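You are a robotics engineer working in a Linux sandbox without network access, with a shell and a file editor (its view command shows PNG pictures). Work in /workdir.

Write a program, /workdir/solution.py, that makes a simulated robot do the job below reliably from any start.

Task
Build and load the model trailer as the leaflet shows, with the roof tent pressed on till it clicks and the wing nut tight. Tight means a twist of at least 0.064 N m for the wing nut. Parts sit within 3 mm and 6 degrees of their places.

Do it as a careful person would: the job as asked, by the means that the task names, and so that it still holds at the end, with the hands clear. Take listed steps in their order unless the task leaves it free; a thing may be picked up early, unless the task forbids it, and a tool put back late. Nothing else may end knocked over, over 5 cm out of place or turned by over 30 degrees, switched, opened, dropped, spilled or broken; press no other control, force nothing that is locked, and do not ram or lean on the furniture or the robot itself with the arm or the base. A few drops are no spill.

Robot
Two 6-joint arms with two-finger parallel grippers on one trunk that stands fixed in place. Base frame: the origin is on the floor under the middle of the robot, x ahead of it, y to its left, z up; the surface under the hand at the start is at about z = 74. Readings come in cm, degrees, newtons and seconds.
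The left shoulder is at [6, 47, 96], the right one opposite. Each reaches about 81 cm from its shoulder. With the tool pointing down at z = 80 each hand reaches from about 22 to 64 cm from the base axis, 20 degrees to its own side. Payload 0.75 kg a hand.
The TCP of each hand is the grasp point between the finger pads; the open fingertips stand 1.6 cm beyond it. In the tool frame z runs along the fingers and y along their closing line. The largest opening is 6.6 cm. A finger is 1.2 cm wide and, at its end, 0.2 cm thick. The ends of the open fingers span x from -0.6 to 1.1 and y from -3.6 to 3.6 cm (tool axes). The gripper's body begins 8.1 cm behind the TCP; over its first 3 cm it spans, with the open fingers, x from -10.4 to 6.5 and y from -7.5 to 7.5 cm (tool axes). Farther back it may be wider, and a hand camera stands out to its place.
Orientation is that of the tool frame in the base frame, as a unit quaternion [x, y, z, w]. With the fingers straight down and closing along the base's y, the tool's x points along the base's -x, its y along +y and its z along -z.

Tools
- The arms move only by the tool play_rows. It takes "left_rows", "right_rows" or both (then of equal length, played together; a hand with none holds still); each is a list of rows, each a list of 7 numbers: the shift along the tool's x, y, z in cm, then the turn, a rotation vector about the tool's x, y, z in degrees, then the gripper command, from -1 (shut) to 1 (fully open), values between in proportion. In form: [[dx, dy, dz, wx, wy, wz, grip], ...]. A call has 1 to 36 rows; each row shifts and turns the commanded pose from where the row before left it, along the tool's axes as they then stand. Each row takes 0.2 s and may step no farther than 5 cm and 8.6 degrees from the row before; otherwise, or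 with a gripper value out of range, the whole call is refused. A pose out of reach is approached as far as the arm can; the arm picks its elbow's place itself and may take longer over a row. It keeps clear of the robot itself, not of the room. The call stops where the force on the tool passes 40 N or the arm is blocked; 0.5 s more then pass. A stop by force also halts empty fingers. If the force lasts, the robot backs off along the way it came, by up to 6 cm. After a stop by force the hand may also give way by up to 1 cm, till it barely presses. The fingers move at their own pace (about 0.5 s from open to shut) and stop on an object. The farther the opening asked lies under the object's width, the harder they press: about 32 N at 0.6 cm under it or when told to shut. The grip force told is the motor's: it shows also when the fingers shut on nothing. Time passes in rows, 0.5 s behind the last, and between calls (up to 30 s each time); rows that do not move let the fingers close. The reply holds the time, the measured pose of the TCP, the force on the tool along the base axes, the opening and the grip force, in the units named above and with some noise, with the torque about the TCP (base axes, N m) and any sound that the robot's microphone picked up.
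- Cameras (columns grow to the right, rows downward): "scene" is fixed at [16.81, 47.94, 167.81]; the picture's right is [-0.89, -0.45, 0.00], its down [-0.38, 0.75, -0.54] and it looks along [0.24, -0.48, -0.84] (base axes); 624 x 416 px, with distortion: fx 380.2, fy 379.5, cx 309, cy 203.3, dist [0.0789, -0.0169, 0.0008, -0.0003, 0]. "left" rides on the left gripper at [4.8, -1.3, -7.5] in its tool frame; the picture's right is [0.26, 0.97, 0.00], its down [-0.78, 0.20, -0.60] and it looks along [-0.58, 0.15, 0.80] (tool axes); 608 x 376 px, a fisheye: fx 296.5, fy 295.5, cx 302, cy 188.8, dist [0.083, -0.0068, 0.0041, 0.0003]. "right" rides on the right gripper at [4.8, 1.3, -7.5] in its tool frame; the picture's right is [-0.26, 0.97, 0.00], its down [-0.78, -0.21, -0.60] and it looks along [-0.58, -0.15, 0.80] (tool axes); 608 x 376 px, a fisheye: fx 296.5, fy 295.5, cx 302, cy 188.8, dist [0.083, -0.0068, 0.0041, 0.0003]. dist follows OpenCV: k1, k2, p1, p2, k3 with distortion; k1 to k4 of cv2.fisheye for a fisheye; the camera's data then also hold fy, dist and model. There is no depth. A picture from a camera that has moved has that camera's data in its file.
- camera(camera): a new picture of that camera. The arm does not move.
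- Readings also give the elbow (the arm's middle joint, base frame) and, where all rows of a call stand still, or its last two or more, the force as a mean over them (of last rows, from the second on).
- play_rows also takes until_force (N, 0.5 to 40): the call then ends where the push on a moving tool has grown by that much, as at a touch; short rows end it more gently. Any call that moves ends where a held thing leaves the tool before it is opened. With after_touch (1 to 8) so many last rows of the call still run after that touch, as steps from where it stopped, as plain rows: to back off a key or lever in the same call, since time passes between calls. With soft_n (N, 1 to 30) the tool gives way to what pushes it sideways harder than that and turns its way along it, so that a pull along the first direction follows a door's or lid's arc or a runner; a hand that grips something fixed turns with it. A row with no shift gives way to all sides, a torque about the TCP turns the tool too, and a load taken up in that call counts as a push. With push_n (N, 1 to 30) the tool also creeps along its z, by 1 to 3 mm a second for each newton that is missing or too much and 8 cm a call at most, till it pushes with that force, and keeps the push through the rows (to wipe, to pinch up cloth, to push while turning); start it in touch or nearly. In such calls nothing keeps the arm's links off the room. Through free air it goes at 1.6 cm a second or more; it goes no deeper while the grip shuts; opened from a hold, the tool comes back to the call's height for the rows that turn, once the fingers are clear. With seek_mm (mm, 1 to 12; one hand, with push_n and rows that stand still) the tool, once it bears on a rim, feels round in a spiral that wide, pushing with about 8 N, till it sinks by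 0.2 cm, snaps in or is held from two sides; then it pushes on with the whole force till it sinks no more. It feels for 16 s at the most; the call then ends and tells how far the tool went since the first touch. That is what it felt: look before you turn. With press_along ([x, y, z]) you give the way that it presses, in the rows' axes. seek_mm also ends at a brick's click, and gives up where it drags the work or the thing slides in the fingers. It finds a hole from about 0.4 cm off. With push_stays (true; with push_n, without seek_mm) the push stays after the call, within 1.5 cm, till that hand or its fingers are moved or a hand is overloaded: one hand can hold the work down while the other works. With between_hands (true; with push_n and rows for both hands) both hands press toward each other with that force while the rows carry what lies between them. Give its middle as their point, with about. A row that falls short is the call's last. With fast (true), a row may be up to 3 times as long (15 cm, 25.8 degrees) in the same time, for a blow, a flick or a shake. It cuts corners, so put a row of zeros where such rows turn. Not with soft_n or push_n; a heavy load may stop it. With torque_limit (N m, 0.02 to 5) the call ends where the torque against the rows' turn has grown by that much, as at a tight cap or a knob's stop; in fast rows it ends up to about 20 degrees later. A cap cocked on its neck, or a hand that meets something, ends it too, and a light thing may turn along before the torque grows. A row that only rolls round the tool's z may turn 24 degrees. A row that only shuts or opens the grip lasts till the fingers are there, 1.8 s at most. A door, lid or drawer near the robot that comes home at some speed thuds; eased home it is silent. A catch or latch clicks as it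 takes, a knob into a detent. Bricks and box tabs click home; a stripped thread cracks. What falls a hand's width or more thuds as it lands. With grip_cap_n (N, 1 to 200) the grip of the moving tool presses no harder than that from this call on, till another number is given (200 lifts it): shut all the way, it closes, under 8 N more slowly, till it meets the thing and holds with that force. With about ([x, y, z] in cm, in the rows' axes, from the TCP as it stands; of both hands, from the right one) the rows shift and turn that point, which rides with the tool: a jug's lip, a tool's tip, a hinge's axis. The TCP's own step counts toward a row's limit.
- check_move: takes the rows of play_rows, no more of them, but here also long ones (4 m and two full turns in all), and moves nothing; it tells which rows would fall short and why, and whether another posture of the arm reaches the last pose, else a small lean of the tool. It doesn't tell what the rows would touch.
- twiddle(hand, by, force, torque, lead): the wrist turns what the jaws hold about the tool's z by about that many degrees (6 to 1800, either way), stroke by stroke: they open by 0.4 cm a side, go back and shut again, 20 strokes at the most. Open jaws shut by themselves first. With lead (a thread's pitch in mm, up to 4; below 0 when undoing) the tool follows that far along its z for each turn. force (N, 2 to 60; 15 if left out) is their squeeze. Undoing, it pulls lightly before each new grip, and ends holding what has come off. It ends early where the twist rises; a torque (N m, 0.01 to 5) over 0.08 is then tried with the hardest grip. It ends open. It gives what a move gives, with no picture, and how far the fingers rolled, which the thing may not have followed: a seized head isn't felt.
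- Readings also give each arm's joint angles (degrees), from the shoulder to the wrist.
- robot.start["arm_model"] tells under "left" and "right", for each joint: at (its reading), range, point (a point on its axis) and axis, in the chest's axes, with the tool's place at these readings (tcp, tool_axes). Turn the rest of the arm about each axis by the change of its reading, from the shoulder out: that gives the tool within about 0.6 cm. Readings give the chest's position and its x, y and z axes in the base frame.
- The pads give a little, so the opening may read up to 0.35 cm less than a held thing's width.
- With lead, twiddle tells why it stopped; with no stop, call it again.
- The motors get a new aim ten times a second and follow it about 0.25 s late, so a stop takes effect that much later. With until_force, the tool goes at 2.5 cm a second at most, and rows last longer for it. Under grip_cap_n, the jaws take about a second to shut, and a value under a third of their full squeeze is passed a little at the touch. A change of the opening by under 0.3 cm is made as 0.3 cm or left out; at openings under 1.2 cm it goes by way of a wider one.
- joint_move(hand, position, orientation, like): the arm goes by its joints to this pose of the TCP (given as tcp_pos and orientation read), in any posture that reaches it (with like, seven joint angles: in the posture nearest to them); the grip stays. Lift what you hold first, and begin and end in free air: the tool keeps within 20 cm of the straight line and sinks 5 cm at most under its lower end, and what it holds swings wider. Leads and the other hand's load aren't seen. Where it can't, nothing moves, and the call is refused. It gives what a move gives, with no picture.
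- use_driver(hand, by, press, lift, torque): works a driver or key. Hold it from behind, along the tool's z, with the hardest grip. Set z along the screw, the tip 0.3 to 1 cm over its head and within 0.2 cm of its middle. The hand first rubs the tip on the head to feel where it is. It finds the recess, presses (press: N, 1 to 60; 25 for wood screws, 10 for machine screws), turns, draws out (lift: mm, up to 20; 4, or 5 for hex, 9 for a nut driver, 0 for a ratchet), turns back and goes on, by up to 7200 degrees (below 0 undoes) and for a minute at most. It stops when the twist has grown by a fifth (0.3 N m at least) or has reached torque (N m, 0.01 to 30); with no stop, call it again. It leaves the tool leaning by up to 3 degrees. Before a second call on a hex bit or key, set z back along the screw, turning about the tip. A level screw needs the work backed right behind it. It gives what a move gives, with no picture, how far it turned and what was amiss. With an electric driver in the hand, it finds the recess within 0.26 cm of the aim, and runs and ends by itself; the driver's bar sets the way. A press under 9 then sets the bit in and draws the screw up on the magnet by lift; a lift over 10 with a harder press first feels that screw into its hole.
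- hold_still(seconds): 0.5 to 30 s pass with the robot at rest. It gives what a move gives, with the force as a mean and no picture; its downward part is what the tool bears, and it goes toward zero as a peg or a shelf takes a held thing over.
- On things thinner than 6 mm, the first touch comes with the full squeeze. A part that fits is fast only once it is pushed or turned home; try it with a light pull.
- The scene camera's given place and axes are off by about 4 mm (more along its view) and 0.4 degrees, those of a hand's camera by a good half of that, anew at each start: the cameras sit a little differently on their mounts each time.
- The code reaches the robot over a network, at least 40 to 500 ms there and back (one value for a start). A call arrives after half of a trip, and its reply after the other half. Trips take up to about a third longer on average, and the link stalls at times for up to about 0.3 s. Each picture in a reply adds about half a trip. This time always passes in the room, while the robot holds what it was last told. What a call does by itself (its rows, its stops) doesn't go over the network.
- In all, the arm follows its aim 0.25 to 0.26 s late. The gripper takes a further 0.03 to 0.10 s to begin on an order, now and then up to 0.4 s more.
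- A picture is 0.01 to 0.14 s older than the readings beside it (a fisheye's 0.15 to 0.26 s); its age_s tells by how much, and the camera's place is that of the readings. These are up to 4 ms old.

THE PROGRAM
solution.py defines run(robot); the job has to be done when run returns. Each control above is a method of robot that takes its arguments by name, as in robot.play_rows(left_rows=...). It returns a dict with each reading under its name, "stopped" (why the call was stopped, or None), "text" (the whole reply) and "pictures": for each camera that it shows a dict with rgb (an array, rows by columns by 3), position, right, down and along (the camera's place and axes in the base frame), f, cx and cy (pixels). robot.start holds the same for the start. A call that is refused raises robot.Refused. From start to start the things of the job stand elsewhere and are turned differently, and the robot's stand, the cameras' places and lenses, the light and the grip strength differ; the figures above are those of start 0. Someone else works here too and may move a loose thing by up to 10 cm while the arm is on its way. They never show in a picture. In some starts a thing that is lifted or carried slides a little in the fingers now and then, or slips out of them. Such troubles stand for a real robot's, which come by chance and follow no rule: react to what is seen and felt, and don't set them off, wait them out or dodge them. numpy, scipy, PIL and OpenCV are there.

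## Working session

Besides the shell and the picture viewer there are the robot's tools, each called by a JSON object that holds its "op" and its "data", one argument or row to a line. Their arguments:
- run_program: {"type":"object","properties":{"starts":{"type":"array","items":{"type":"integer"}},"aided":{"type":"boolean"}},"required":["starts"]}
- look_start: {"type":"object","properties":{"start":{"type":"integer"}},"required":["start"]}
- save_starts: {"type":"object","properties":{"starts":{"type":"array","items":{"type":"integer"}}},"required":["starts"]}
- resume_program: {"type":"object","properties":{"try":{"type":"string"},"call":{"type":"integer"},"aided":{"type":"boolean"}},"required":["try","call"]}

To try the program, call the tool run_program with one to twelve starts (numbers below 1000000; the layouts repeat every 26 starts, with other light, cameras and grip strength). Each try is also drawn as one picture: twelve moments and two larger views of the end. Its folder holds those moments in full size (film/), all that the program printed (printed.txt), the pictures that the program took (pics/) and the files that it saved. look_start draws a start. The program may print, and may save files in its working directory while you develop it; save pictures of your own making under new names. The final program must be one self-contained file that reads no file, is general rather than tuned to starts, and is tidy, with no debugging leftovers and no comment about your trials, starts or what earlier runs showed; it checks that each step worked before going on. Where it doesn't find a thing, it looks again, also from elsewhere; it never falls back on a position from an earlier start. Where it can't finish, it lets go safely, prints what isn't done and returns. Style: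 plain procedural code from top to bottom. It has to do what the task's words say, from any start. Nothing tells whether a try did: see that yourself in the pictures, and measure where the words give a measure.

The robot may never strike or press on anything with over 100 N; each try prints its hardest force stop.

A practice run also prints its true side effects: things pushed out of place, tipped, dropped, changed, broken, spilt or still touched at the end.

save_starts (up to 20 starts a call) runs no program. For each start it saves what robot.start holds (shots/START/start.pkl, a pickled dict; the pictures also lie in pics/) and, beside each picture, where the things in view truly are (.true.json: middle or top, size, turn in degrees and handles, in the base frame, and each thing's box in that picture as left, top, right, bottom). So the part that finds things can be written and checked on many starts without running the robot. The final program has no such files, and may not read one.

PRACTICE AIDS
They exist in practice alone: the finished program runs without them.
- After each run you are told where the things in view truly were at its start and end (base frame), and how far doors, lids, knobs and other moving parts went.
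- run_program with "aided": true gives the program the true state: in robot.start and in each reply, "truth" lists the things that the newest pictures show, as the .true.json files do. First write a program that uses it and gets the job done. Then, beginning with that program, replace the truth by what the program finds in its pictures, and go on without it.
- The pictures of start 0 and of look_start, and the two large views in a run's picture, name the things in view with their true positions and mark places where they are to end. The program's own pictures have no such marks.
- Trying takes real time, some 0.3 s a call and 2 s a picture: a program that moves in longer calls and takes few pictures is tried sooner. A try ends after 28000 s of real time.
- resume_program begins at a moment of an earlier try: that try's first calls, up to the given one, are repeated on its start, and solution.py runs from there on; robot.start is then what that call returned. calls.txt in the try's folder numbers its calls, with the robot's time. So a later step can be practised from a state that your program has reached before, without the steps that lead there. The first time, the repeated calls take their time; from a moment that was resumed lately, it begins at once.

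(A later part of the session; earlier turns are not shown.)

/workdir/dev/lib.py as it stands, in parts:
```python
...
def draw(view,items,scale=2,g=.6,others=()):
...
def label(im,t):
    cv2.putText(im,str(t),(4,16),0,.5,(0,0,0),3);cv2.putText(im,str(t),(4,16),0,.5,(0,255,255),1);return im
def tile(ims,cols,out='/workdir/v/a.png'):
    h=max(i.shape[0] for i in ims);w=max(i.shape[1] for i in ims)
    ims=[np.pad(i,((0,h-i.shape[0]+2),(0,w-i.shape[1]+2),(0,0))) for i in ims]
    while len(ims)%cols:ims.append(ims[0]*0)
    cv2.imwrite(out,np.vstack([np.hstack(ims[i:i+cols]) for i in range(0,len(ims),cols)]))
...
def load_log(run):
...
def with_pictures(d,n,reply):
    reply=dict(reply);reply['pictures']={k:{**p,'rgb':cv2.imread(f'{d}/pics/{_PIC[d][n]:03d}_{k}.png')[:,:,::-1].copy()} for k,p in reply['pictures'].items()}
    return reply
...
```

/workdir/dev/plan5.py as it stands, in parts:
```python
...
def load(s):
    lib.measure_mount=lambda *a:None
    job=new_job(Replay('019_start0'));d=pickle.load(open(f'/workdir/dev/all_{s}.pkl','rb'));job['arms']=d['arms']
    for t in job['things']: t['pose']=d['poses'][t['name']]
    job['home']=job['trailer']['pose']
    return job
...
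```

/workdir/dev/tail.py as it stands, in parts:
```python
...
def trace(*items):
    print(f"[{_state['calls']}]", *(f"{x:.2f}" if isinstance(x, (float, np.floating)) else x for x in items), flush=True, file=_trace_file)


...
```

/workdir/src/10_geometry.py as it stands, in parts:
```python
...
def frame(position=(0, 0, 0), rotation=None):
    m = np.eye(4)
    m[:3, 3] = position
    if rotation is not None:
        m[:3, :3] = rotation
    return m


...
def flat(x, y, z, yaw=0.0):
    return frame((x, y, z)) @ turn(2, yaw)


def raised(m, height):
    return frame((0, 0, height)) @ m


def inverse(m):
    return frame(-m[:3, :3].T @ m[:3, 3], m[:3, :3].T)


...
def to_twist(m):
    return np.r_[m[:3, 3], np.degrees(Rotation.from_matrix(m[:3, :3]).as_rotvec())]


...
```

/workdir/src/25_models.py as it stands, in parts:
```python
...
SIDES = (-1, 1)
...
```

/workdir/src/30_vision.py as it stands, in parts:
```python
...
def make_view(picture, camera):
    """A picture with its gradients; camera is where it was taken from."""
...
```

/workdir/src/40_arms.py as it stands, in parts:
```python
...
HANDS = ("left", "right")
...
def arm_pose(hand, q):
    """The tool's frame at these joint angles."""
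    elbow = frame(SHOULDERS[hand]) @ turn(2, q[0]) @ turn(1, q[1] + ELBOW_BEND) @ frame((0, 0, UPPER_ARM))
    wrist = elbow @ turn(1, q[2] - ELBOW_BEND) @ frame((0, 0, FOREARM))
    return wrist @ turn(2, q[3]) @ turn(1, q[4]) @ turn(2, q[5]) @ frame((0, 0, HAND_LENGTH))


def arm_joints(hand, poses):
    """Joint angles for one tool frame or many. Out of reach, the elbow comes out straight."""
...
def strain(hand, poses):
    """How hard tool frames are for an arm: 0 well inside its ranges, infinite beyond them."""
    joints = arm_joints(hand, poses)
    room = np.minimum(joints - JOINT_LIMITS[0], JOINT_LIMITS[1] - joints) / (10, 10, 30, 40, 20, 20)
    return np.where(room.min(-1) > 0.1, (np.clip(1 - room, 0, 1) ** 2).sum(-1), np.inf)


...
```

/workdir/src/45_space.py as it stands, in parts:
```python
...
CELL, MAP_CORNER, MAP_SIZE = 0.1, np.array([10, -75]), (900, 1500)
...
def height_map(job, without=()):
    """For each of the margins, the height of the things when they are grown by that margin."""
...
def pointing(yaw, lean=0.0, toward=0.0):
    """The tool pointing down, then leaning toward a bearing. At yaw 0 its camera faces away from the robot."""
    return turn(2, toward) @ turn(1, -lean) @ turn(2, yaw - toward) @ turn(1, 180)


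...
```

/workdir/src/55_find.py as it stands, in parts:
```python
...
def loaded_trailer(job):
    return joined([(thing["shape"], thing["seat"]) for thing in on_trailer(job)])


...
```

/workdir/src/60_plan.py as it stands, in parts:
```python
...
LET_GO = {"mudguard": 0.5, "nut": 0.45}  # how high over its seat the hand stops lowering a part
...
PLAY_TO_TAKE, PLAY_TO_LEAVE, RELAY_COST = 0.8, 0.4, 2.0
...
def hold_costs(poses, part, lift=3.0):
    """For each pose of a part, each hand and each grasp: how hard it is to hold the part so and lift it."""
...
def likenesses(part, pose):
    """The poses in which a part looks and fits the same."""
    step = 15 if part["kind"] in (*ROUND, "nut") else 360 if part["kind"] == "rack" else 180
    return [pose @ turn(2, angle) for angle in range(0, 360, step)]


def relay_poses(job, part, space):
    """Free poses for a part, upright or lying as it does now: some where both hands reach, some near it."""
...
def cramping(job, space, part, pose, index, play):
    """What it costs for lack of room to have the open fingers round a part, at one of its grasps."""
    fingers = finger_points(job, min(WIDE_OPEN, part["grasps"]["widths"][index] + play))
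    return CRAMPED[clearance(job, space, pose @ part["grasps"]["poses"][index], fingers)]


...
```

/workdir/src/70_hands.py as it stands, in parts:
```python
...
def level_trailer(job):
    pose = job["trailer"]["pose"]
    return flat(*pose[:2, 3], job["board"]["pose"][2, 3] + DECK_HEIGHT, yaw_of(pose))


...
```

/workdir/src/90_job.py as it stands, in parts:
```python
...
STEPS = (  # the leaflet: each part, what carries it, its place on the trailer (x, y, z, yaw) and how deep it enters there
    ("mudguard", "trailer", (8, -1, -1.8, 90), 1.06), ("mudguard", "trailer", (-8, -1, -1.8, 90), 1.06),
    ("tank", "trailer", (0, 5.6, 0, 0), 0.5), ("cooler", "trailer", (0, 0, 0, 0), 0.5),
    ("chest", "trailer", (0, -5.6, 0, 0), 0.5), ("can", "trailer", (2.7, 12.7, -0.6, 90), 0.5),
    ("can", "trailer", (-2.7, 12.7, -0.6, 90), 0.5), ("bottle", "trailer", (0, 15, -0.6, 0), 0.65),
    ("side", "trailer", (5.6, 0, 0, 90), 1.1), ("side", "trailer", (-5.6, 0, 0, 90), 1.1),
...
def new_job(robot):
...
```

View /workdir/v/a.png

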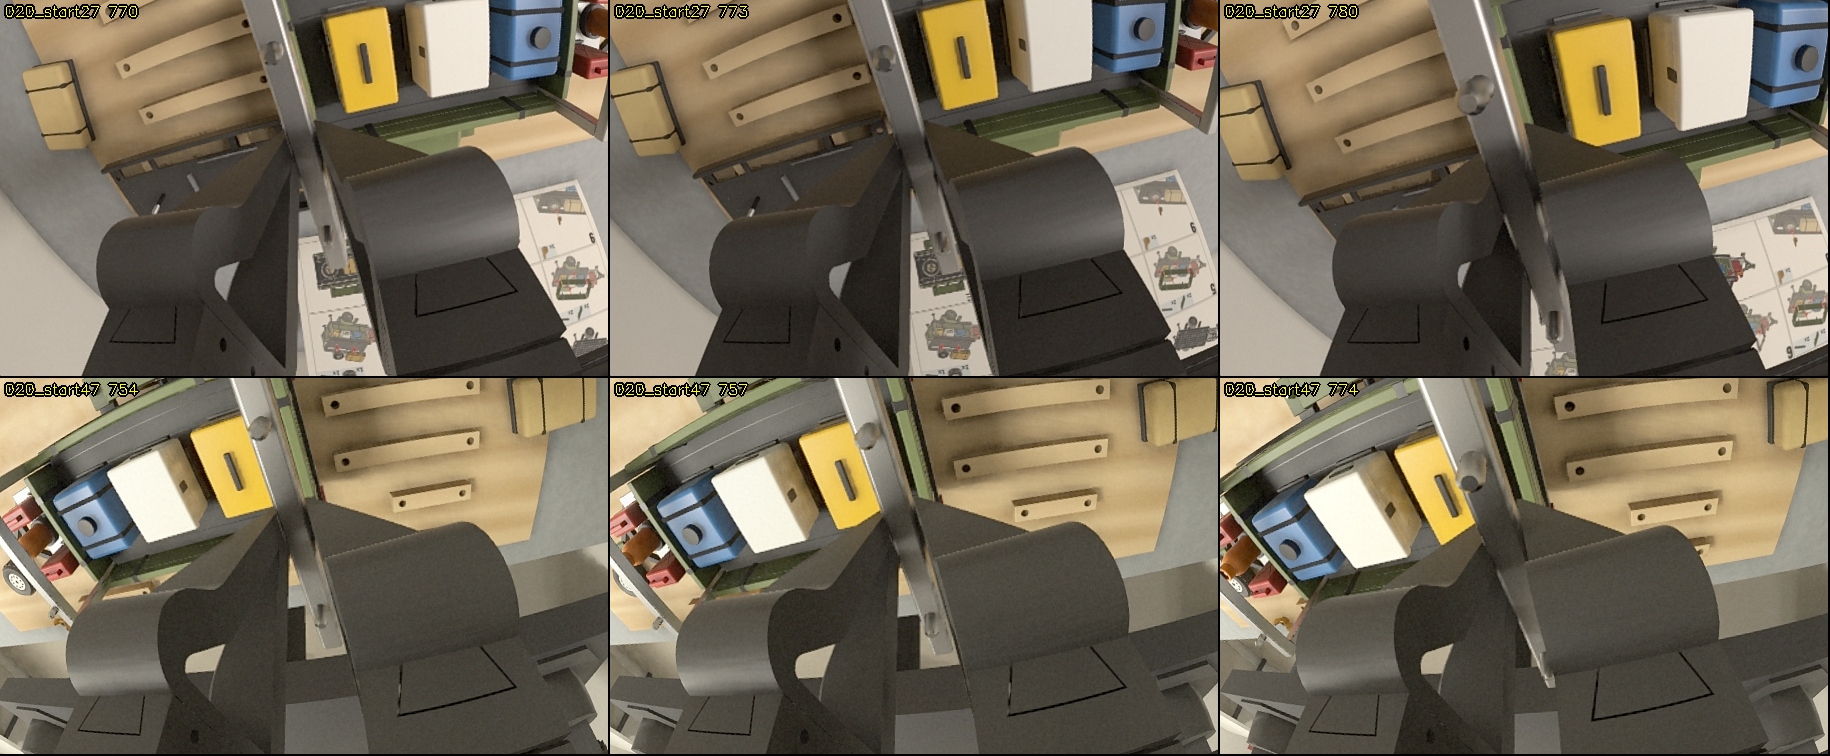

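```bash
cd /workdir/dev; cat plan5.py; cat > st.py <<'E'
from lib import *
def job_at(run,call=10**9):
    """job at the last checkpoint <= call, with later sightings"""
    d,L=load_log(run)
    n=max(k for k in (int(p.split('_')[-1][:-4]) for p in _g.glob(d+'/ck_*.pkl')) if k<=call)
    kept=pickle.load(open(f'{d}/ck_{n}.pkl','rb'))
    global measure_mount
    import lib
    old=lib.measure_mount;lib.measure_mount=lambda *a:None
    class R: start=L[0][2]
    job=lib.new_job(R);lib.measure_mount=old
    poses=kept.pop('poses');job.update(kept)
    for t in job['things']: t['pose'],t['seat']=poses[t['name']]
    if call>n and _o.path.exists(d+'/fits.pkl'):
        with open(d+'/fits.pkl','rb') as f:
            while True:
                try: fit=pickle.load(f)
                except EOFError: break
                if n<fit['call']<=call:
                    for t in job['things']: t['pose'],t['seat']=fit['things'][t['name']]
    return job
import glob as _g, os as _o
def thing(job,name): return next(t for t in job['things'] if t['name']==name)
def top(job,out='/workdir/v/a.png',extra=()):
    h=height_map(job)[0];im=cv2.applyColorMap(np.clip((h-73.5)*22,0,255).astype(np.uint8),cv2.COLORMAP_TURBO)
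    for pts,c in extra:
        for p in pts: cv2.circle(im,tuple(np.round((p[1::-1]-MAP_CORNER[::-1])/CELL).astype(int)),1,c,-1)
    im=im[50:750,150:1350][::-1,::-1].copy()
    if out: cv2.imwrite(out,im)
    return im
E
cat > d1.py <<'E'
from st import *
for run,name,step in (('020_start32','mudguard 1',0),('020_start42','mudguard 1',0),('020_start46','mudguard 2',1),('020_start49','cooler 1',3)):
    job=job_at(run);part=thing(job,name);space=height_map(job,[name])
    place=level_trailer(job)@flat(*STEPS[step][2])
    print(run,to_twist(part['pose']),to_twist(place))
    goals=likenesses(part,raised(place,LET_GO.get(part['kind'],0)))
    for lab,poses,play in (('here',[part['pose']],PLAY_TO_TAKE),('goal',goals,PLAY_TO_LEAVE)):
        c=hold_costs(poses,part)
        for i,p in enumerate(poses):
            for h in (0,1):
                ks=np.flatnonzero(np.isfinite(c[i,h]))
                if len(ks): print('  ',lab,i,HANDS[h],[(int(k),round(c[i,h,k],1),cramping(job,space,part,p,k,play)) for k in ks][:14])
    print('  relays',len(relay_poses(job,part,space)))
E
python3 d1.py
```

```text
from lib import *
import sys,lib
lib.trace=lambda *a:None
def load(s):
    lib.measure_mount=lambda *a:None
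    job=new_job(Replay('019_start0'));d=pickle.load(open(f'/workdir/dev/all_{s}.pkl','rb'));job['arms']=d['arms']
    for t in job['things']: t['pose']=d['poses'][t['name']]
    job['home']=job['trailer']['pose']
    return job
def lean_of(m): return np.degrees(np.arccos(-m[2,2]))
if __name__=='__main__':
  for s in eval(sys.argv[1]):
    job=load(s);t0=time.process_time();home=job['home'];out=[]
    for n,(kind,base,pl,depth) in enumerate(STEPS):
        if n in STAGES:
            st=best_stand(job,home,STEPS[n:STAGES[n]],STEPS[STAGES[n]:])
            if st is not None:
                g=trailer_grasp(job,st);d=st[:2,3]-home[:2,3]
                out.append(f"<{d[0]:.1f},{d[1]:.1f},{yaw_of(st)-yaw_of(home):.0f} "+(f"{lean_of(g[1]):.0f}>" if g else 'NOGRIP>'));move_trailer(job,st)
        place=job['trailer']['pose']@flat(*pl)
        part=min([t for t in named(job,kind) if t['seat'] is None],key=lambda t:99 if t['pose'] is None else np.linalg.norm(t['pose'][:3,3]-place[:3,3]))
        r=kind[:4]
        for k in range(4):
            if part['pose'] is None: r+=' UNSEEN';break
            m=plan_move(job,part,place)
            if m is None: r+=' NONE';break
            r+=f" {m['hand'][0].upper()}{lean_of(part['pose']@m['grasp']):.0f}>{lean_of(m['goal']@m['grasp']):.0f}"
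            if m['last']: r+=f"({m['cost']:.1f})";break
            part['pose']=m['goal']
        part['seat']=flat(*pl);part['pose']=place;out.append(r)
    print(s,job['board']['pose'][:2,3].round(),f'{time.process_time()-t0:.0f}s',' | '.join(out),flush=True)
020_start32 [51.43 32.72 74.5  -0.26 -0.17 89.89] [ 63.11 -11.86  78.98   0.     0.    69.98]
   here 0 left [(1, np.float64(1.7), inf), (2, np.float64(1.3), inf), (3, np.float64(1.0), 1.0), (4, np.float64(0.8), 0.3), (5, np.float64(0.6), 0.0), (6, np.float64(0.4), 0.0), (7, np.float64(0.3), 0.0), (8, np.float64(0.2), 0.0), (9, np.float64(0.1), 0.0), (10, np.float64(0.0), 0.0), (11, np.float64(0.0), 0.0), (12, np.float64(0.0), 0.0), (13, np.float64(0.0), 0.0), (14, np.float64(0.0), 0.0)]
   goal 0 right [(1, np.float64(1.5), inf), (2, np.float64(1.2), inf), (3, np.float64(1.0), inf), (4, np.float64(0.8), inf), (5, np.float64(0.9), inf), (6, np.float64(1.5), inf), (66, np.float64(1.0), inf), (67, np.float64(0.7), inf), (68, np.float64(0.8), inf), (69, np.float64(1.0), inf)]
   goal 1 right [(18, np.float64(1.0), inf), (19, np.float64(0.7), inf), (20, np.float64(0.8), inf), (21, np.float64(1.0), inf), (49, np.float64(1.5), inf), (50, np.float64(1.2), inf), (51, np.float64(1.0), inf), (52, np.float64(0.8), inf), (53, np.float64(0.9), inf), (54, np.float64(1.5), inf)]
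  relays 34
020_start42 [ 39.34  28.14  74.84  -1.31   1.16 -89.77] [ 59.69 -14.79  79.25   0.     0.    90.9 ]
   here 0 left [(1, np.float64(1.5), 0.3), (2, np.float64(1.2), 1.0), (3, np.float64(1.0), 0.3), (4, np.float64(0.8), 0.0), (5, np.float64(0.6), 0.0), (6, np.float64(0.4), 0.0), (7, np.float64(0.3), 0.0), (8, np.float64(0.2), 0.0), (9, np.float64(0.1), 0.0), (10, np.float64(0.1), 0.0), (11, np.float64(0.0), 0.0), (12, np.float64(0.0), 0.0), (13, np.float64(0.0), 0.0), (14, np.float64(0.0), 0.0)]
   goal 0 right [(1, np.float64(1.5), inf), (2, np.float64(1.2), inf), (3, np.float64(1.0), inf), (4, np.float64(0.8), inf), (5, np.float64(0.7), inf), (6, np.float64(0.7), inf), (7, np.float64(0.8), inf), (64, np.float64(1.0), inf), (65, np.float64(0.7), inf), (66, np.float64(0.6), inf), (67, np.float64(0.7), inf), (68, np.float64(0.8), inf), (69, np.float64(1.0), inf)]
   goal 1 right [(16, np.float64(1.0), inf), (17, np.float64(0.7), inf), (18, np.float64(0.6), inf), (19, np.float64(0.7), inf), (20, np.float64(0.8), inf), (21, np.float64(1.0), inf), (49, np.float64(1.5), inf), (50, np.float64(1.2), inf), (51, np.float64(1.0), inf), (52, np.float64(0.8), inf), (53, np.float64(0.7), inf), (54, np.float64(0.7), inf), (55, np.float64(0.8), inf)]
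  relays 34
020_start46 [  37.56   38.33   74.37   -6.53   -3.2  -142.64] [ 41.21 -10.68  79.16   0.     0.    88.1 ]
   here 0 left [(2, np.float64(1.8), 0.3), (3, np.float64(1.5), 0.3), (4, np.float64(1.2), 0.0), (5, np.float64(1.0), 0.0), (6, np.float64(0.7), 0.0), (7, np.float64(0.5), 0.0), (8, np.float64(0.3), 0.0), (9, np.float64(0.2), 0.0), (10, np.float64(0.1), 0.0), (11, np.float64(0.1), 0.0), (12, np.float64(0.0), 0.0), (13, np.float64(0.0), 0.0), (14, np.float64(0.0), 0.0), (15, np.float64(0.1), 0.0)]
   goal 0 left [(18, np.float64(0.9), inf), (19, np.float64(0.7), inf), (20, np.float64(0.8), inf), (21, np.float64(1.0), inf), (49, np.float64(1.5), inf), (50, np.float64(1.2), inf), (51, np.float64(1.0), inf), (52, np.float64(0.8), inf), (53, np.float64(0.8), inf), (54, np.float64(1.4), inf)]
   goal 0 right [(1, np.float64(1.7), inf), (2, np.float64(1.3), inf), (3, np.float64(1.0), inf), (4, np.float64(0.8), inf), (5, np.float64(0.6), inf), (6, np.float64(0.4), inf), (7, np.float64(0.3), inf), (8, np.float64(0.2), inf), (9, np.float64(0.1), inf), (10, np.float64(0.0), inf), (11, np.float64(0.0), inf), (12, np.float64(0.0), inf), (13, np.float64(0.0), inf), (14, np.float64(0.0), inf)]
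   goal 1 left [(1, np.float64(1.5), inf), (2, np.float64(1.2), inf), (3, np.float64(1.0), inf), (4, np.float64(0.8), inf), (5, np.float64(0.8), inf), (6, np.float64(1.4), inf), (66, np.float64(0.9), inf), (67, np.float64(0.7), inf), (68, np.float64(0.8), inf), (69, np.float64(1.0), inf)]
   goal 1 right [(6, np.float64(0.9), inf), (7, np.float64(0.4), inf), (8, np.float64(0.2), inf), (9, np.float64(0.1), inf), (10, np.float64(0.0), inf), (11, np.float64(0.0), inf), (12, np.float64(0.0), inf), (13, np.float64(0.0), inf), (14, np.float64(0.0), inf), (15, np.float64(0.1), inf), (16, np.float64(0.2), inf), (17, np.float64(0.3), inf), (18, np.float64(0.4), inf), (19, np.float64(0.6), inf)]
  relays 18
020_start49 [ 70.53  15.37  74.41  17.62  -1.63 161.03] [ 51.52 -19.68  80.99   0.     0.     0.68]
   here 0 left [(23, np.float64(2.0), inf), (24, np.float64(1.9), inf), (48, np.float64(1.9), 0.3)]
   goal 0 right [(1, np.float64(2.0), inf), (2, np.float64(1.4), inf), (3, np.float64(1.0), inf), (4, np.float64(0.8), inf), (5, np.float64(0.6), inf), (6, np.float64(0.4), inf), (7, np.float64(0.3), inf), (8, np.float64(0.2), inf), (9, np.float64(0.1), inf), (10, np.float64(0.0), inf), (11, np.float64(0.0), inf), (12, np.float64(0.0), inf), (13, np.float64(0.0), inf), (14, np.float64(0.1), inf)]
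   goal 1 right [(9, np.float64(0.3), inf), (10, np.float64(0.1), inf), (11, np.float64(0.0), inf), (12, np.float64(0.0), inf), (13, np.float64(0.0), inf), (14, np.float64(0.0), inf), (15, np.float64(0.1), inf), (16, np.float64(0.2), inf), (17, np.float64(0.3), inf), (18, np.float64(0.4), inf), (19, np.float64(0.6), inf), (20, np.float64(0.8), inf), (21, np.float64(1.0), inf), (49, np.float64(2.0), inf)]
  relays 47
```

```bash
cd /workdir/runs; ls | wc -l; grep -l -E "left the tool|LOST" */trace.txt */printed.txt 2>/dev/null; grep -h -E "left the tool|thud" */trace.txt */printed.txt */calls.txt 2>/dev/null | cut -c1-200 | head; echo; for s in 020_*; do echo -n "$s: "; grep -c MOVE $s/trace.txt; grep "   load" $s/trace.txt | python3 -c "
import sys,re
for l in sys.stdin:
    v=[float(x) for x in re.findall(r'\[([^\]]*)\]',l)[1].split()]
    if max(abs(v[0]),abs(v[2]))>0.35 or abs(v[4])>5: print('   ',l.strip())"; done
```

```text
74
014_start14/trace.txt
014_start18/trace.txt
014_start2/trace.txt
020_start27/trace.txt
020_start47/trace.txt
007_start0/printed.txt
011_start15/printed.txt
011_start6/printed.txt
STOP stopped in row 3 (right hand): the held thing left the tool; the commanded pose is now the measured one
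right [43, -32.3, 98] [0. 0. 0.] [0. 0. 0.] [-1.0, 0.1, 0.1] 0.0 stopped in row 3 (right hand): the held thing left the tool; the commanded pose is now the measured one 
[39] NOTE play_rows ['stopped in row 22 (right hand): the held thing left the tool; the commanded pose is now the measured one']
[39] NOTE play_rows ['stopped in row 18 (right hand): the held thing left the tool; the commanded pose is now the measured one']

020_start27: 20
020_start31: 0
020_start32: 0
020_start33: 26
    [499]    load side 2 0.84 37.11 [-0.01  0.04 -0.27  0.16  6.28  0.55]
020_start36: 16
    [415]    load can 2 0.85 59.51 [ 0.19  0.01 -0.52  1.09  6.38 -1.06]
020_start40: 10
020_start42: 0
020_start43: 12
020_start46: 2
    [65]    load mudguard 1 0.79 99.25 [-0.    0.01  0.37  0.14  0.94  0.03]
020_start47: 20
020_start49: 7
020_start52: 26
    [641]    load hoop 1 0.75 49.53 [ 0.1  -0.02  0.1  -0.08  6.68  0.46]
    [824]    load rack 1 0.86 247.44 [-0.2  -0.01  0.62  0.25  0.09  0.11]
    [928]    load wheel 1 0.77 74.00 [ 0.   -0.05  0.09  0.2  -5.28  0.08]
    [952]    load tent 1 0.86 124.00 [ 0.01 -0.    0.38  0.3   0.57 -0.03]
```

```bash
cd /workdir/runs; for f in 014_start14 014_start18 014_start2; do echo == $f; grep -B7 -A3 -E "LOST" $f/trace.txt | cut -c1-180 | head -24; done; for f in 007_start0 011_start15 011_start6; do echo == $f; grep -B4 -A1 "left the tool" $f/printed.txt | cut -c1-200 | head -8; done
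```

```text
== 014_start14
[258]   over 1.70 [0.53 1.55 2.37] [-0.44 -0.    1.96  0.79  3.83  0.87]
[260] T 7 ready [-0.28 -0.02  1.38  0.1  -0.03  0.11]
[261] T 7 touch [-0.42 -0.03  0.93 -0.18 -0.09  0.17] [-2.5, -0.8, 4.0]
[262] NOTE play_rows ['the right tool went since the first touch: [1.15, -0.89, -4.72]', 'stopped in row 2 (right hand): it sank and bears again, or is held from two sides; the com
[262] T 7 SEEK [-1.8   0.92 -3.83 -0.51  1.91 -0.34] [2.6, 0.3, 0.6] 18.20 stopped in row 2 (right hand): it sank and bears again, or is held from two sides; the commanded pose is 
[263] T 7 still [-1.78  0.92 -3.83 -0.51  1.89 -0.34] [2.0, 1.2, 0.8]
[264] T 7 lifted [-0.04  0.54  1.4   0.34 -0.34 -0.52]
[265]    LOST hoop 1 0.44 [ 49.6  -26.11  89.4 ]
== 014_start18
[229]   over 1.70 [0.43 1.49 1.97] [ 0.38  0.    1.73  1.51 -2.2   0.09]
[232] T 5 ready [ 0.26  0.07  1.33  0.    0.07 -0.09]
[233] T 5 touch [ 0.15  0.07  0.93  0.04  0.43 -0.19] [-2.5, -0.9, 0.6]
[234] NOTE play_rows ['the right tool went since the first touch: [0.35, -0.04, -1.36]', 'stopped in row 2 (right hand): it sank and bears again, or is held from two sides; the com
[234] T 5 SEEK [-0.47 -0.09 -0.74 -0.62  0.65  0.16] [-1.4, 0.8, 3.6] 12.60 stopped in row 2 (right hand): it sank and bears again, or is held from two sides; the commanded pose is
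[235] T 5 still [-0.46 -0.11 -0.73 -0.7   0.62  0.12] [-0.1, 0.9, 1.6]
[236] T 5 lifted [ 0.06  0.31  1.52  0.14 -0.24 -0.22]
[237]    LOST hoop 1 0.46 [ 54.78 -27.7   89.64]
== 014_start2
[220]   over 1.70 [0.41 2.16 2.37] [ 0.1   0.2   2.27  1.96 -0.88 -1.53]
[223] T 3 ready [ 0.15 -0.12  1.32  0.05  0.21 -0.13]
[224] T 3 touch [ 0.25 -0.1   1.    0.22 -0.08 -0.  ] [1.9, 2.4, 5.4]
[225] NOTE play_rows ['the right tool went since the first touch: [1.35, -1.95, -5.58]', 'stopped in row 2 (right hand): it sank and bears again, or is held from two sides; the com
[225] T 3 SEEK [ 1.59 -2.2  -4.63  0.35 -1.1  -0.09] [5.0, 1.7, 4.3] 16.30 stopped in row 2 (right hand): it sank and bears again, or is held from two sides; the commanded pose is 
[226] T 3 still [ 1.6  -2.2  -4.62  0.36 -1.12 -0.09] [5.4, 3.5, 1.7]
[227] T 3 lifted [-0.08 -0.1   1.61 -0.36  0.14 -0.03]
[228]    LOST hoop 1 0.47 [ 50.04 -19.52  89.72]
== 007_start0
pic 11 right 
  width 0.8 31.9 []
pic 12 right hoop
right [43, -32.3, 86] [-0.37  0.13 -0.75] [ 0.3  1.2 -0.1] [2.3, 0.6, -5.4] 0.78 None 
STOP stopped in row 3 (right hand): the held thing left the tool; the commanded pose is now the measured one
right [43, -32.3, 98] [0. 0. 0.] [0. 0. 0.] [-1.0, 0.1, 0.1] 0.0 stopped in row 3 (right hand): the held thing left the tool; the commanded pose is now the measured one 
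  width 0.0 24.9 []
== 011_start15
[34] arrived [ 0.13 -0.05 -0.02 -0.18 -0.2  -0.22]
[35] close fit 0.75 513.88 [-0.05 -0.03  0.01 -0.06  0.06 -0.02]
[37] down [ 0.03  0.02  0.41 -0.16 -0.04  0.13] [-6.4, -5.9, 6.4]
[38] shut [ 0.15 -0.1   0.39 -0.29 -0.42 -0.05] [-0.6, 0.1, 11.1] 1.73
[39] NOTE play_rows ['stopped in row 22 (right hand): the held thing left the tool; the commanded pose is now the measured one']
[39] dragged [ 2.28 -1.28  0.4  -0.15 -1.13  5.82] [-1.2, 1.2, 0.5] 0.00
== 011_start6
[34] arrived [-0.09  0.1  -0.11 -0.25  0.04 -0.17]
[35] close fit 0.76 499.76 [ 0.02 -0.02  0.03 -0.01 -0.06 -0.09]
[37] down [ 0.04  0.04  0.36 -0.3  -0.11  0.26] [-10.0, -7.4, 6.2]
[38] shut [ 0.15 -0.07  0.36 -0.24 -0.21  0.03] [-4.5, -3.3, 8.8] 1.73
[39] NOTE play_rows ['stopped in row 18 (right hand): the held thing left the tool; the commanded pose is now the measured one']
[39] dragged [ 3.19 -1.55  0.36 -0.06 -0.88 11.61] [-3.5, -3.8, 0.0] 0.00
```

```bash
cd /workdir/dev; cat > ov.py <<'E'
from st import *
import sys,lib
def fits_of(run):
    d,L=load_log(run);out=[]
    with open(d+'/fits.pkl','rb') as f:
        while True:
            try: out.append(pickle.load(f))
            except EOFError: break
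    return d,L,out
def view_of(job,d,L,fit):
    p=with_pictures(d,fit['call'],L[fit['call']][2])['pictures'][fit['by']]
    v=make_view(p,fit['camera']);v['tool']=fit['tool'];v['by']=fit['by'];v['width']=fit['width']
    v['hand']=[(job['gripper']['fingers'][s],fit['tool']@frame((0,s*fit['width']/2,0)),0.1) for s in SIDES]
    return v
if __name__=='__main__':
    run=sys.argv[1];d,L,F=fits_of(run);job=job_at(run,40);ims=[];sc=int(sys.argv[3]) if len(sys.argv)>3 else 3
    box=eval(sys.argv[4]) if len(sys.argv)>4 else (0,0,608,376)
    for c in eval(sys.argv[2]):
        fs=[f for f in F if f['call']==c];v=view_of(job,d,L,fs[0]);items=[]
        for t in job['things']: t['pose'],t['seat']=fs[-1]['things'][t['name']]
        for f in fs:
            if f['label']=='trailer': items.append((loaded_trailer(job),f['pose']))
            else: items.append((thing(job,f['label'].split(' ',1)[1])['shape'],f['pose'],(0,255,255)))
        im=draw(v,items,sc,others=[(i[0],i[1],-0.02) for i in items])
        ims.append(label(im[box[1]*sc:box[3]*sc,box[0]*sc:box[2]*sc].copy(),c))
    tile(ims,int(sys.argv[5]) if len(sys.argv)>5 else 1)
E
python3 ov.py 020_start36 "[650]" 3
```

```text
(no output)
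```

View /workdir/v/a.png

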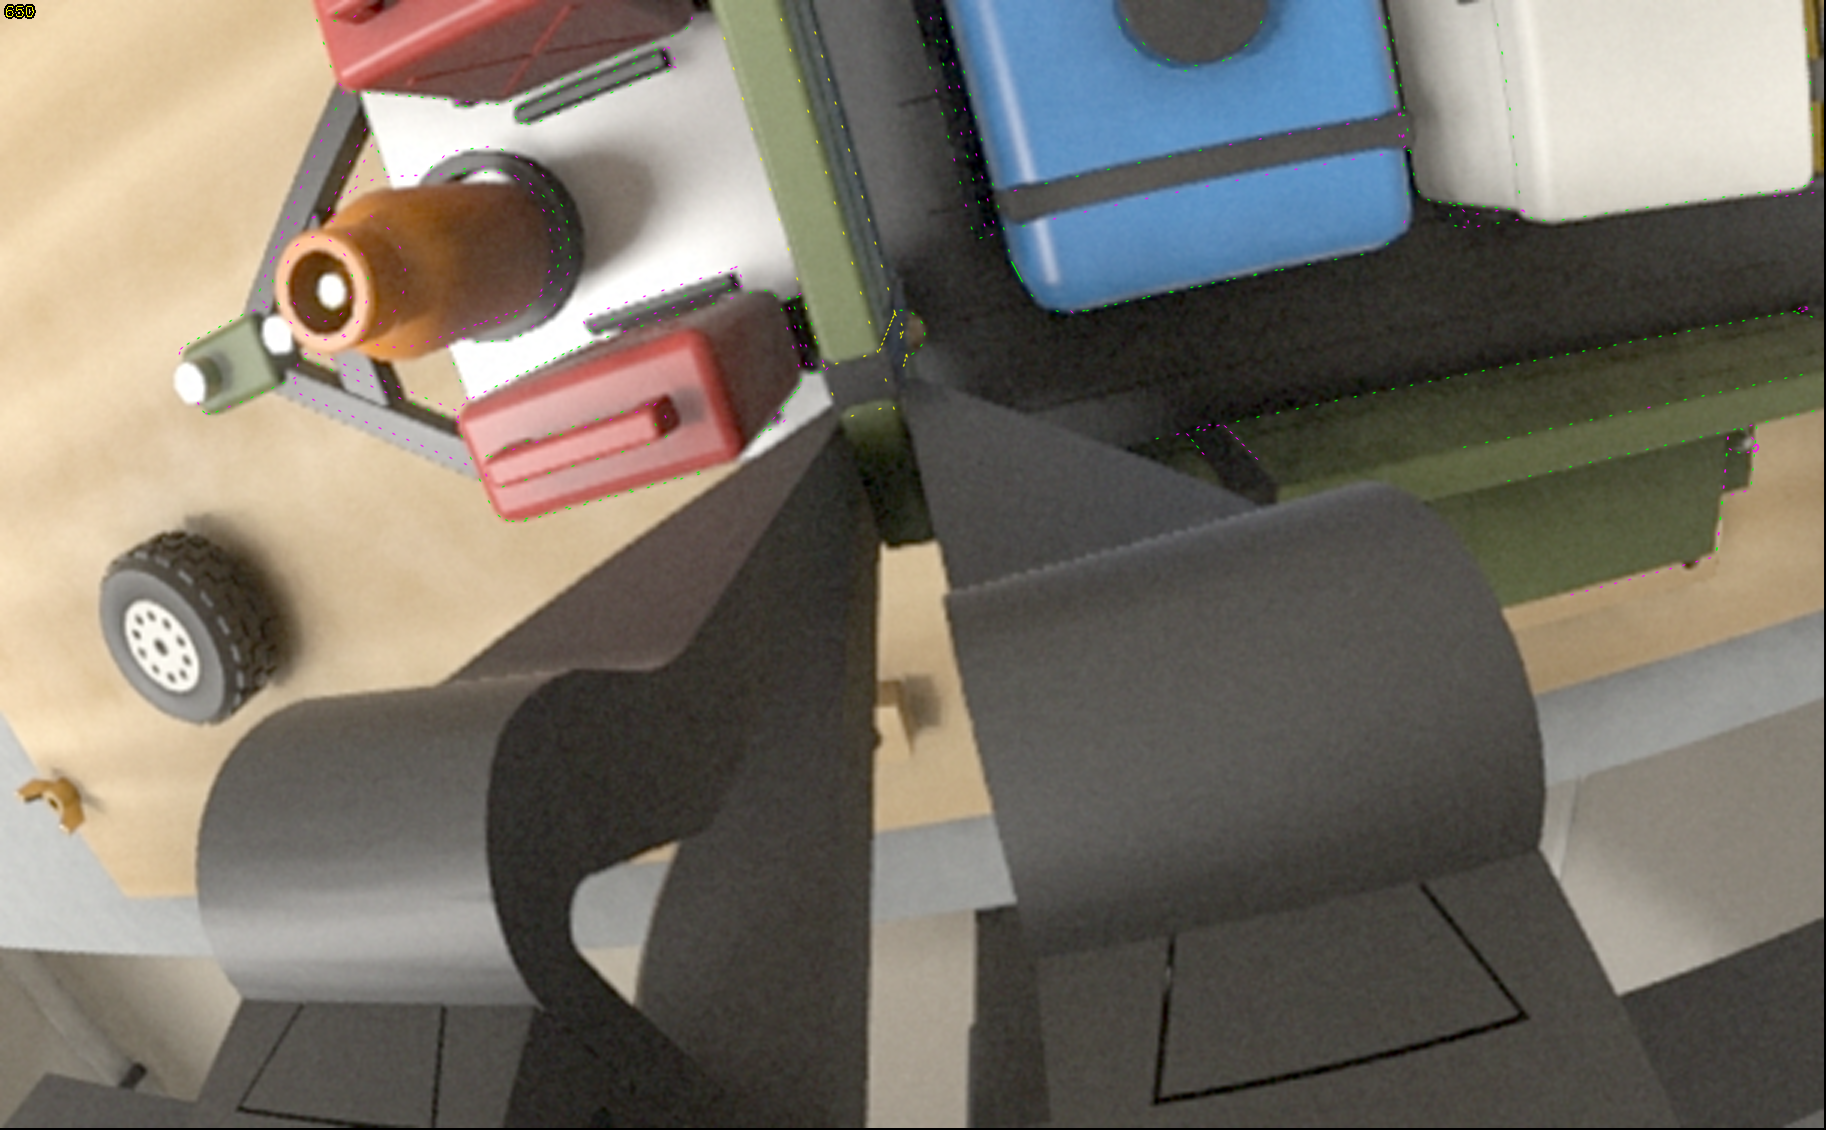

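```bash
cd /workdir/dev; python3 - <<'E'
from lib import *
import glob
for d in sorted(glob.glob('/workdir/runs/01[3-9]*'))[::-1]:
    try: dd,L=load_log(d.split('/')[-1])
    except Exception as e: continue
    ts=[e[2]['truth'] for e in L if e[2].get('truth')]
    if ts: print(d,len(ts));print(*ts[-1][:8],sep='\n');break
else: print('none')
E
python3 -c "
import json;print(json.dumps(json.load(open('/workdir/shots/0/pics/000_scene.true.json')))[:1500])"; ls /workdir/dev/x_*.py; cat /workdir/dev/x_nut.py | head -30; cat /workdir/build.py
```

```text
none
{"time_s": 0.0, "things": [{"name": "model water tank", "centre": [66.6, 27.2, 75.9], "size": [4.2, 5.6, 3.9], "yaw": -46.0, "tilt": 0, "foot_top_z": [74.0, 77.9], "box": [157, 249, 185, 273]}, {"name": "model cool box", "centre": [57.0, 22.7, 76.6], "size": [4.1, 5.5, 3.4], "yaw": -90.0, "tilt": 0, "foot_top_z": [74.9, 78.3], "box": [197, 247, 226, 273]}, {"name": "model tool chest", "centre": [57.0, 15.4, 76.4], "size": [3.4, 5.8, 3.1], "yaw": -90.0, "tilt": 0, "foot_top_z": [74.9, 78.0], "box": [214, 227, 241, 249]}, {"name": "model gas bottle", "centre": [34.8, 15.7, 77.1], "size": [2.2, 2.2, 4.4], "yaw": -174.0, "tilt": 0, "foot_top_z": [74.9, 79.3], "box": [296, 267, 305, 281]}, {"name": "model fuel can", "centre": [49.0, 30.7, 77.1], "size": [3.4, 1.6, 4.5], "yaw": -90.0, "tilt": 0, "foot_top_z": [74.9, 79.4], "box": [212, 292, 227, 311]}, {"name": "model mudguard", "centre": [48.5, 36.8, 75.1], "size": [10.2, 2.6, 2.2], "yaw": -179.0, "tilt": 0, "foot_top_z": [74.0, 76.2], "box": [188, 314, 230, 343]}, {"name": "long side panel", "centre": [33.5, 4.2, 77.0], "size": [17.6, 0.6, 3.9], "yaw": -90.0, "tilt": 0, "foot_top_z": [75.1, 79.0], "box": [309, 247, 320, 269]}, {"name": "short end panel", "centre": [38.0, -34.3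, 77.0], "size": [10.0, 0.6, 3.9], "yaw": -90.0, "tilt": 0, "foot_top_z": [75.1, 79.0], "box": [360, 125, 372, 142]}, {"name": "rack hoop", "centre": [47.8, -32.3, 79.8], "size": [12.1, 0.9, 9.4], "yaw": -90.0, "tilt": 0, "foot_top_z": [75.1, 84.5], "box": [
/workdir/dev/x_far.py
/workdir/dev/x_fine.py
/workdir/dev/x_ins.py
/workdir/dev/x_joint.py
/workdir/dev/x_joint2.py
/workdir/dev/x_nut.py
/workdir/dev/x_steps.py
/workdir/dev/x_survey.py
/workdir/dev/x_survey2.py
def run(robot):
    job = resumed(robot, "013_start7", 750)
    job["arms"]["left"].update(load=None, parked=True)
    hand, arm, trailer = "right", job["arms"]["right"], job["trailer"]
    nut = named(job, "nut")[0]
    def say(label):
        r = job["reply"]
        trace(label, "J6", arm["read"][5], "pos", carry(inverse(trailer["pose"] @ flat(0, -5.22, 9.85)), tool_pose(job, hand)[:3, 3]), "z", r["right_tcp_pos"][2], "Fz", r["right_wrist_force"][2], "T", r["right_torque"], "w", arm["width"], r["time"],
              [l for l in r["text"].split("\n") if not l.startswith(("left", "right_", "chest", "time", "right joints"))])
    say("start")
    glide(job, hand, raised(tool_pose(job, hand), 0.5))
    q = arm["read"] + arm["offsets"]
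    follow(job, hand, swing_path(hand, q, np.r_[q[:5], -150]))
    say("rolled")
    pose = tool_pose(job, hand) @ arm["hold"]
    seat = flat(0, -5.22, 9.85, yaw_of(inverse(trailer["pose"]) @ pose))
    line_up(job, hand, seat, "rack", [1.8, 1.4])
    aim = trailer["pose"] @ seat
    for _ in range(6):
        settle(job, hand, carrying_pose(job, hand, aim, 1.2), 0.05)
        e = to_twist(inverse(aim) @ tool_pose(job, hand) @ arm["hold"])
        trace("ready", e)
        if np.hypot(*e[:2]) < 0.07: break
    trace("hold", to_twist(arm["hold"]))
    glide(job, hand, carrying_pose(job, hand, aim, 0.45), 0.3, free=False)
    say("on stud")
    line_up(job, hand, seat, "rack", [0])
    def rows(steps, **options):
        out = []
        for angle, opening in steps:
"""build.py [final] [extra files...]: joins src/ into solution.py"""
import glob, re, sys
final = 'final' in sys.argv
text = ''.join(open(f).read().rstrip() + '\n\n\n' for f in sorted(glob.glob('/workdir/src/*.py')))
if final:
    text = ''.join(l for l in text.splitlines(True) if not re.match(r'\s*(trace|checkpoint|shown)\(', l)).rstrip() + '\n'
else:
    text += ''.join(open(f).read() + '\n\n' for f in sys.argv[1:]) + open('/workdir/dev/tail.py').read()
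compile(text, 'solution.py', 'exec')
open('/workdir/solution.py', 'w').write(text)
print(len(text.splitlines()), 'lines')
```

```bash
cd /workdir/dev; cat > ins.py <<'E'
import re,glob,sys,numpy as np
np.set_printoptions(suppress=True,precision=2,linewidth=200)
def vecs(l): return [np.array([float(x) for x in v.replace(',',' ').split()]) for v in re.findall(r'\[([^\]]*)\]',l)[1:]]
rows={}
for f in sorted(glob.glob(f'/workdir/runs/{sys.argv[1]}*/trace.txt')):
    s=f.split('start')[1].split('/')[0];cur=None;n={}
    for l in open(f):
        if 'CHECKPOINT' in l: step=int(l.split()[2])
        if ' MOVE ' in l: w=l.split();cur=w[2];hand=w[4]
        if '  ready ' in l: rows.setdefault((step,cur),{}).setdefault(s,[]).append({'ready':vecs(l)[0],'hand':hand,'call':int(l[1:l.index(']')])});a=rows[step,cur][s][-1]
        if '  entered ' in l: a['entered']=vecs(l)[0]
        if '  lowered ' in l: a['lowered']=vecs(l)[0]
        if '  in? ' in l: a['in']=vecs(l)[0]
        if 'MISSED' in l: a['miss']=1
for k,v in sorted(rows.items()):
    print(k,' '.join(f"{s}{t[0]['hand'][0]}:{len(t)}" for s,t in v.items()))
    if len(sys.argv)>2 and k[0] in eval(sys.argv[2]):
        for s,t in v.items():
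            for a in t: print('   ',s,a['call'],'MISS' if 'miss' in a else 'ok  ',*(f"{key} {a[key][[0,1,2,5]]}" for key in ('ready','entered','lowered','in') if key in a))
E
python3 ins.py 020 "[8,9]"
```

```text
(0, 'mudguard') 27r:1 33r:1 36r:2 40r:1 43r:1 46r:1 47r:1 49r:2 52r:3
(1, 'mudguard') 27r:2 33r:2 36r:2 40r:4 47r:1 49r:1 52r:1
(2, 'tank') 27l:3 33r:1 36l:6 40r:1 47l:1 49r:1 52l:1
(3, 'cooler') 27r:1 33r:2 36l:4 40r:1 47r:1 52r:1
(4, 'chest') 27r:1 33r:1 36r:1 47r:2 52r:1
(5, 'can') 27l:1 33r:1 36l:1 47l:1 52l:1
(6, 'can') 27l:1 33l:1 36l:1 47l:1 52l:2
(7, 'bottle') 27l:1 33r:3 36l:1 47l:1 52l:1
(8, 'side') 27r:2 33r:1 36r:4 47r:2 52r:2
    27 423 MISS ready [ 0.03  0.07  1.44 -0.23] entered [-0.07  0.2   0.99 -0.01]
    27 430 ok   ready [-0.02  0.    1.56  0.01] entered [ 0.06  0.07  0.31 -0.09] lowered [ 0.05  0.09  0.14 -0.1 ] in [ 0.09  0.08  0.18 -0.27]
    33 469 ok   ready [-0.05 -0.02  1.36  0.2 ] entered [ 0.05 -0.08  0.53  0.22] lowered [ 0.01 -0.04  0.11  0.2 ] in [ 0.02 -0.02  0.07 -0.21]
    36 496 MISS ready [-0.01 -0.01  1.3   0.09] entered [-0.08 -0.13  0.82 -0.11]
    36 515 MISS ready [0.01 0.02 1.5  0.19] entered [ 0.02 -0.2   0.84 -0.06]
    36 522 MISS ready [0.   0.01 1.4  0.31] entered [ 0.03 -0.05  1.01  0.09]
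    36 540 ok   ready [ 0.06 -0.03  1.49  0.3 ] entered [ 0.06 -0.09  0.46 -0.14] lowered [ 0.06 -0.06  0.03  0.15] in [-0.06 -0.03 -0.03  0.31]
    47 411 MISS ready [ 0.05 -0.02  1.42  0.16] entered [-0.13  0.22  1.13 -0.29]
    47 416 ok   ready [-0.02  0.05  1.44  0.09] entered [ 0.15  0.01  0.43 -0.12] lowered [ 0.06  0.1   0.18 -0.28] in [0.08 0.09 0.11 0.04]
    52 447 MISS ready [0.05 0.01 1.55 0.08] entered [ 0.05 -0.11  0.94  0.04]
    52 463 ok   ready [ 0.06 -0.05  1.48 -0.04] entered [-0.04 -0.09  0.54 -0.13] lowered [-0.01 -0.08 -0.03  0.03] in [-0.02 -0.08 -0.01 -0.14]
(9, 'side') 27r:10 33r:5 36r:3 47r:7 52r:1
    27 453 MISS ready [ 0.03  0.02  1.27 -0.05] entered [ 0.04 -0.14  0.98 -0.07]
    27 470 MISS ready [ 0.08 -0.02  1.51  0.05] entered [ 0.22 -0.17  1.05 -0.18]
    27 489 MISS ready [ 0.24 -0.18  1.61  0.08] entered [ 0.18 -0.22  1.04 -0.11]
    27 496 MISS ready [ 0.05 -0.    1.41  0.1 ] entered [ 0.12 -0.13  0.95 -0.13]
    27 503 MISS ready [-0.05 -0.05  1.28 -0.05] entered [ 0.04  0.06  1.04 -0.19]
    27 508 MISS ready [0.01 0.05 1.42 0.16] entered [ 0.09 -0.17  1.03 -0.08]
    27 523 MISS ready [ 0.03 -0.06  1.47 -0.18] entered [ 0.21 -0.16  0.98  0.08]
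    27 535 MISS ready [-0.04 -0.01  1.45  0.06] entered [ 0.02 -0.08  0.93 -0.13]
    27 545 MISS ready [0.03 0.02 1.41 0.25] entered [ 0.16 -0.17  1.06 -0.16]
    27 556 ok   ready [-0.02  0.03  1.4   0.07] entered [0.05 0.18 0.33 0.01] lowered [0.07 0.12 0.03 0.12] in [-0.09  0.01  0.04  0.16]
    33 496 MISS ready [-0.03 -0.05  1.47  0.03] entered [0.06 0.04 0.42 0.03] lowered [ 0.05  0.02 -0.03  0.01] in [-0.03  0.07  0.2  -0.48]
    33 511 MISS ready [0.02 0.04 1.51 0.13] entered [ 0.24 -0.17  1.17 -0.15]
    33 523 MISS ready [-0.07  0.01  1.43  0.21] entered [ 0.22 -0.01  0.78  0.14] lowered [ 0.25 -0.07  0.74  0.22] in [ 0.33 -0.04  0.64  1.72]
    33 543 MISS ready [-0.03 -0.13  1.46  0.03] entered [-0.06 -0.29  0.94  0.16]
    33 548 ok   ready [-0.06  0.02  1.42 -0.12] entered [ 0.17 -0.09  0.52  0.32] lowered [ 0.19 -0.09  0.05  0.39] in [ 0.19  0.07 -0.08  0.47]
    36 572 MISS ready [-0.07  0.03  1.35 -0.01] entered [ 0.05 -0.13  0.78  0.  ] lowered [ 0.07 -0.17  0.71  0.09] in [-0.04 -0.04  0.77  0.21]
    36 587 MISS ready [-0.   -0.01  1.45 -0.08] entered [ 0.18 -0.2   0.87 -0.03]
    36 597 ok   ready [-0.06  0.02  1.46 -0.23] entered [ 0.03 -0.08  0.75  0.11] lowered [-0.   -0.04  0.35 -0.14] in [ 0.1   0.03  0.16 -0.12]
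    47 443 MISS ready [0.07 0.02 1.5  0.09] entered [ 0.31 -0.18  0.99 -0.55]
    47 459 MISS ready [ 0.04  0.04  1.49 -0.25] entered [ 0.25 -0.14  0.92 -0.47]
    47 475 MISS ready [ 0.01 -0.03  1.29 -0.02] entered [ 0.17 -0.12  1.03 -0.08]
    47 487 MISS ready [ 0.03 -0.01  1.44  0.29] entered [ 0.16 -0.28  1.01  0.11]
    47 495 MISS ready [0.   0.03 1.31 0.  ] entered [ 0.13 -0.14  0.86 -0.27]
    47 502 MISS ready [-0.   -0.02  1.4  -0.03] entered [ 0.08 -0.06  0.82 -0.23]
    47 512 ok   ready [-0.03 -0.04  1.46 -0.01] entered [-0.07 -0.06  0.67  0.09] lowered [-0.06 -0.11  0.63 -0.17] in [-0.05 -0.06  0.63  0.22]
    52 492 ok   ready [-0.07  0.02  1.33 -0.18] entered [-0.    0.08  0.46 -0.15] lowered [ 0.05  0.03  0.02 -0.12] in [ 0.07 -0.03 -0.09  0.48]
(10, 'end') 27r:6 33r:1 36r:12 47r:4 52r:4
(11, 'end') 27r:1 33r:1 47r:3 52r:1
(12, 'hoop') 27r:4 33r:3 47r:4 52r:2
(13, 'hoop') 27r:1 33r:4 47r:1 52r:8
(14, 'rack') 33r:6 52r:13
(15, 'wheel') 33r:1 52r:1
(16, 'tent') 33r:1 52r:1
(17, 'nut') 33r:1 52r:1
```

```bash
cd /workdir; cat > dev/x_body.py <<'E'
def run(robot):
    job = new_job(robot)
    random, out = np.random.default_rng(int(abs(robot.start["left_tcp_pos"][0]) * 100)), []
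    for n in range(420):
        hand = HANDS[n % 2]
        side = 1 if hand == "left" else -1
        while True:
            goal = frame((random.uniform(18, 38), side * random.uniform(-8, 55), random.uniform(75, 95))) @ pointing(random.uniform(0, 360), random.uniform(0, 56), random.uniform(-180, 180))
            if strain(hand, goal) < np.inf and (goal @ frame((0, 0, -20)))[0, 3] < 27: break
        arm = job["arms"][hand]
        q0, q1 = arm["read"], arm_joints(hand, goal)
        qs = [q0 + (q1 - q0) * s for s in (0.15, 0.3, 0.45, 0.6, 0.7, 0.8, 0.9, 1)]
        rows, last = [], arm["aim"]
        for q in qs:
            rows.append([*map(float, to_twist(inverse(last) @ arm_pose(hand, q))), 1.0]); last = arm_pose(hand, q)
        try:
            r = robot.robot.check_move(**{hand + "_rows": rows})
        except robot.Refused as e:
            trace("refused", e); continue
        out.append((hand, qs, r["text"]))
    _pickle.dump(out, open("body.pkl", "wb"))
E
python3 build.py dev/x_body.py
```

```text
2197 lines
```

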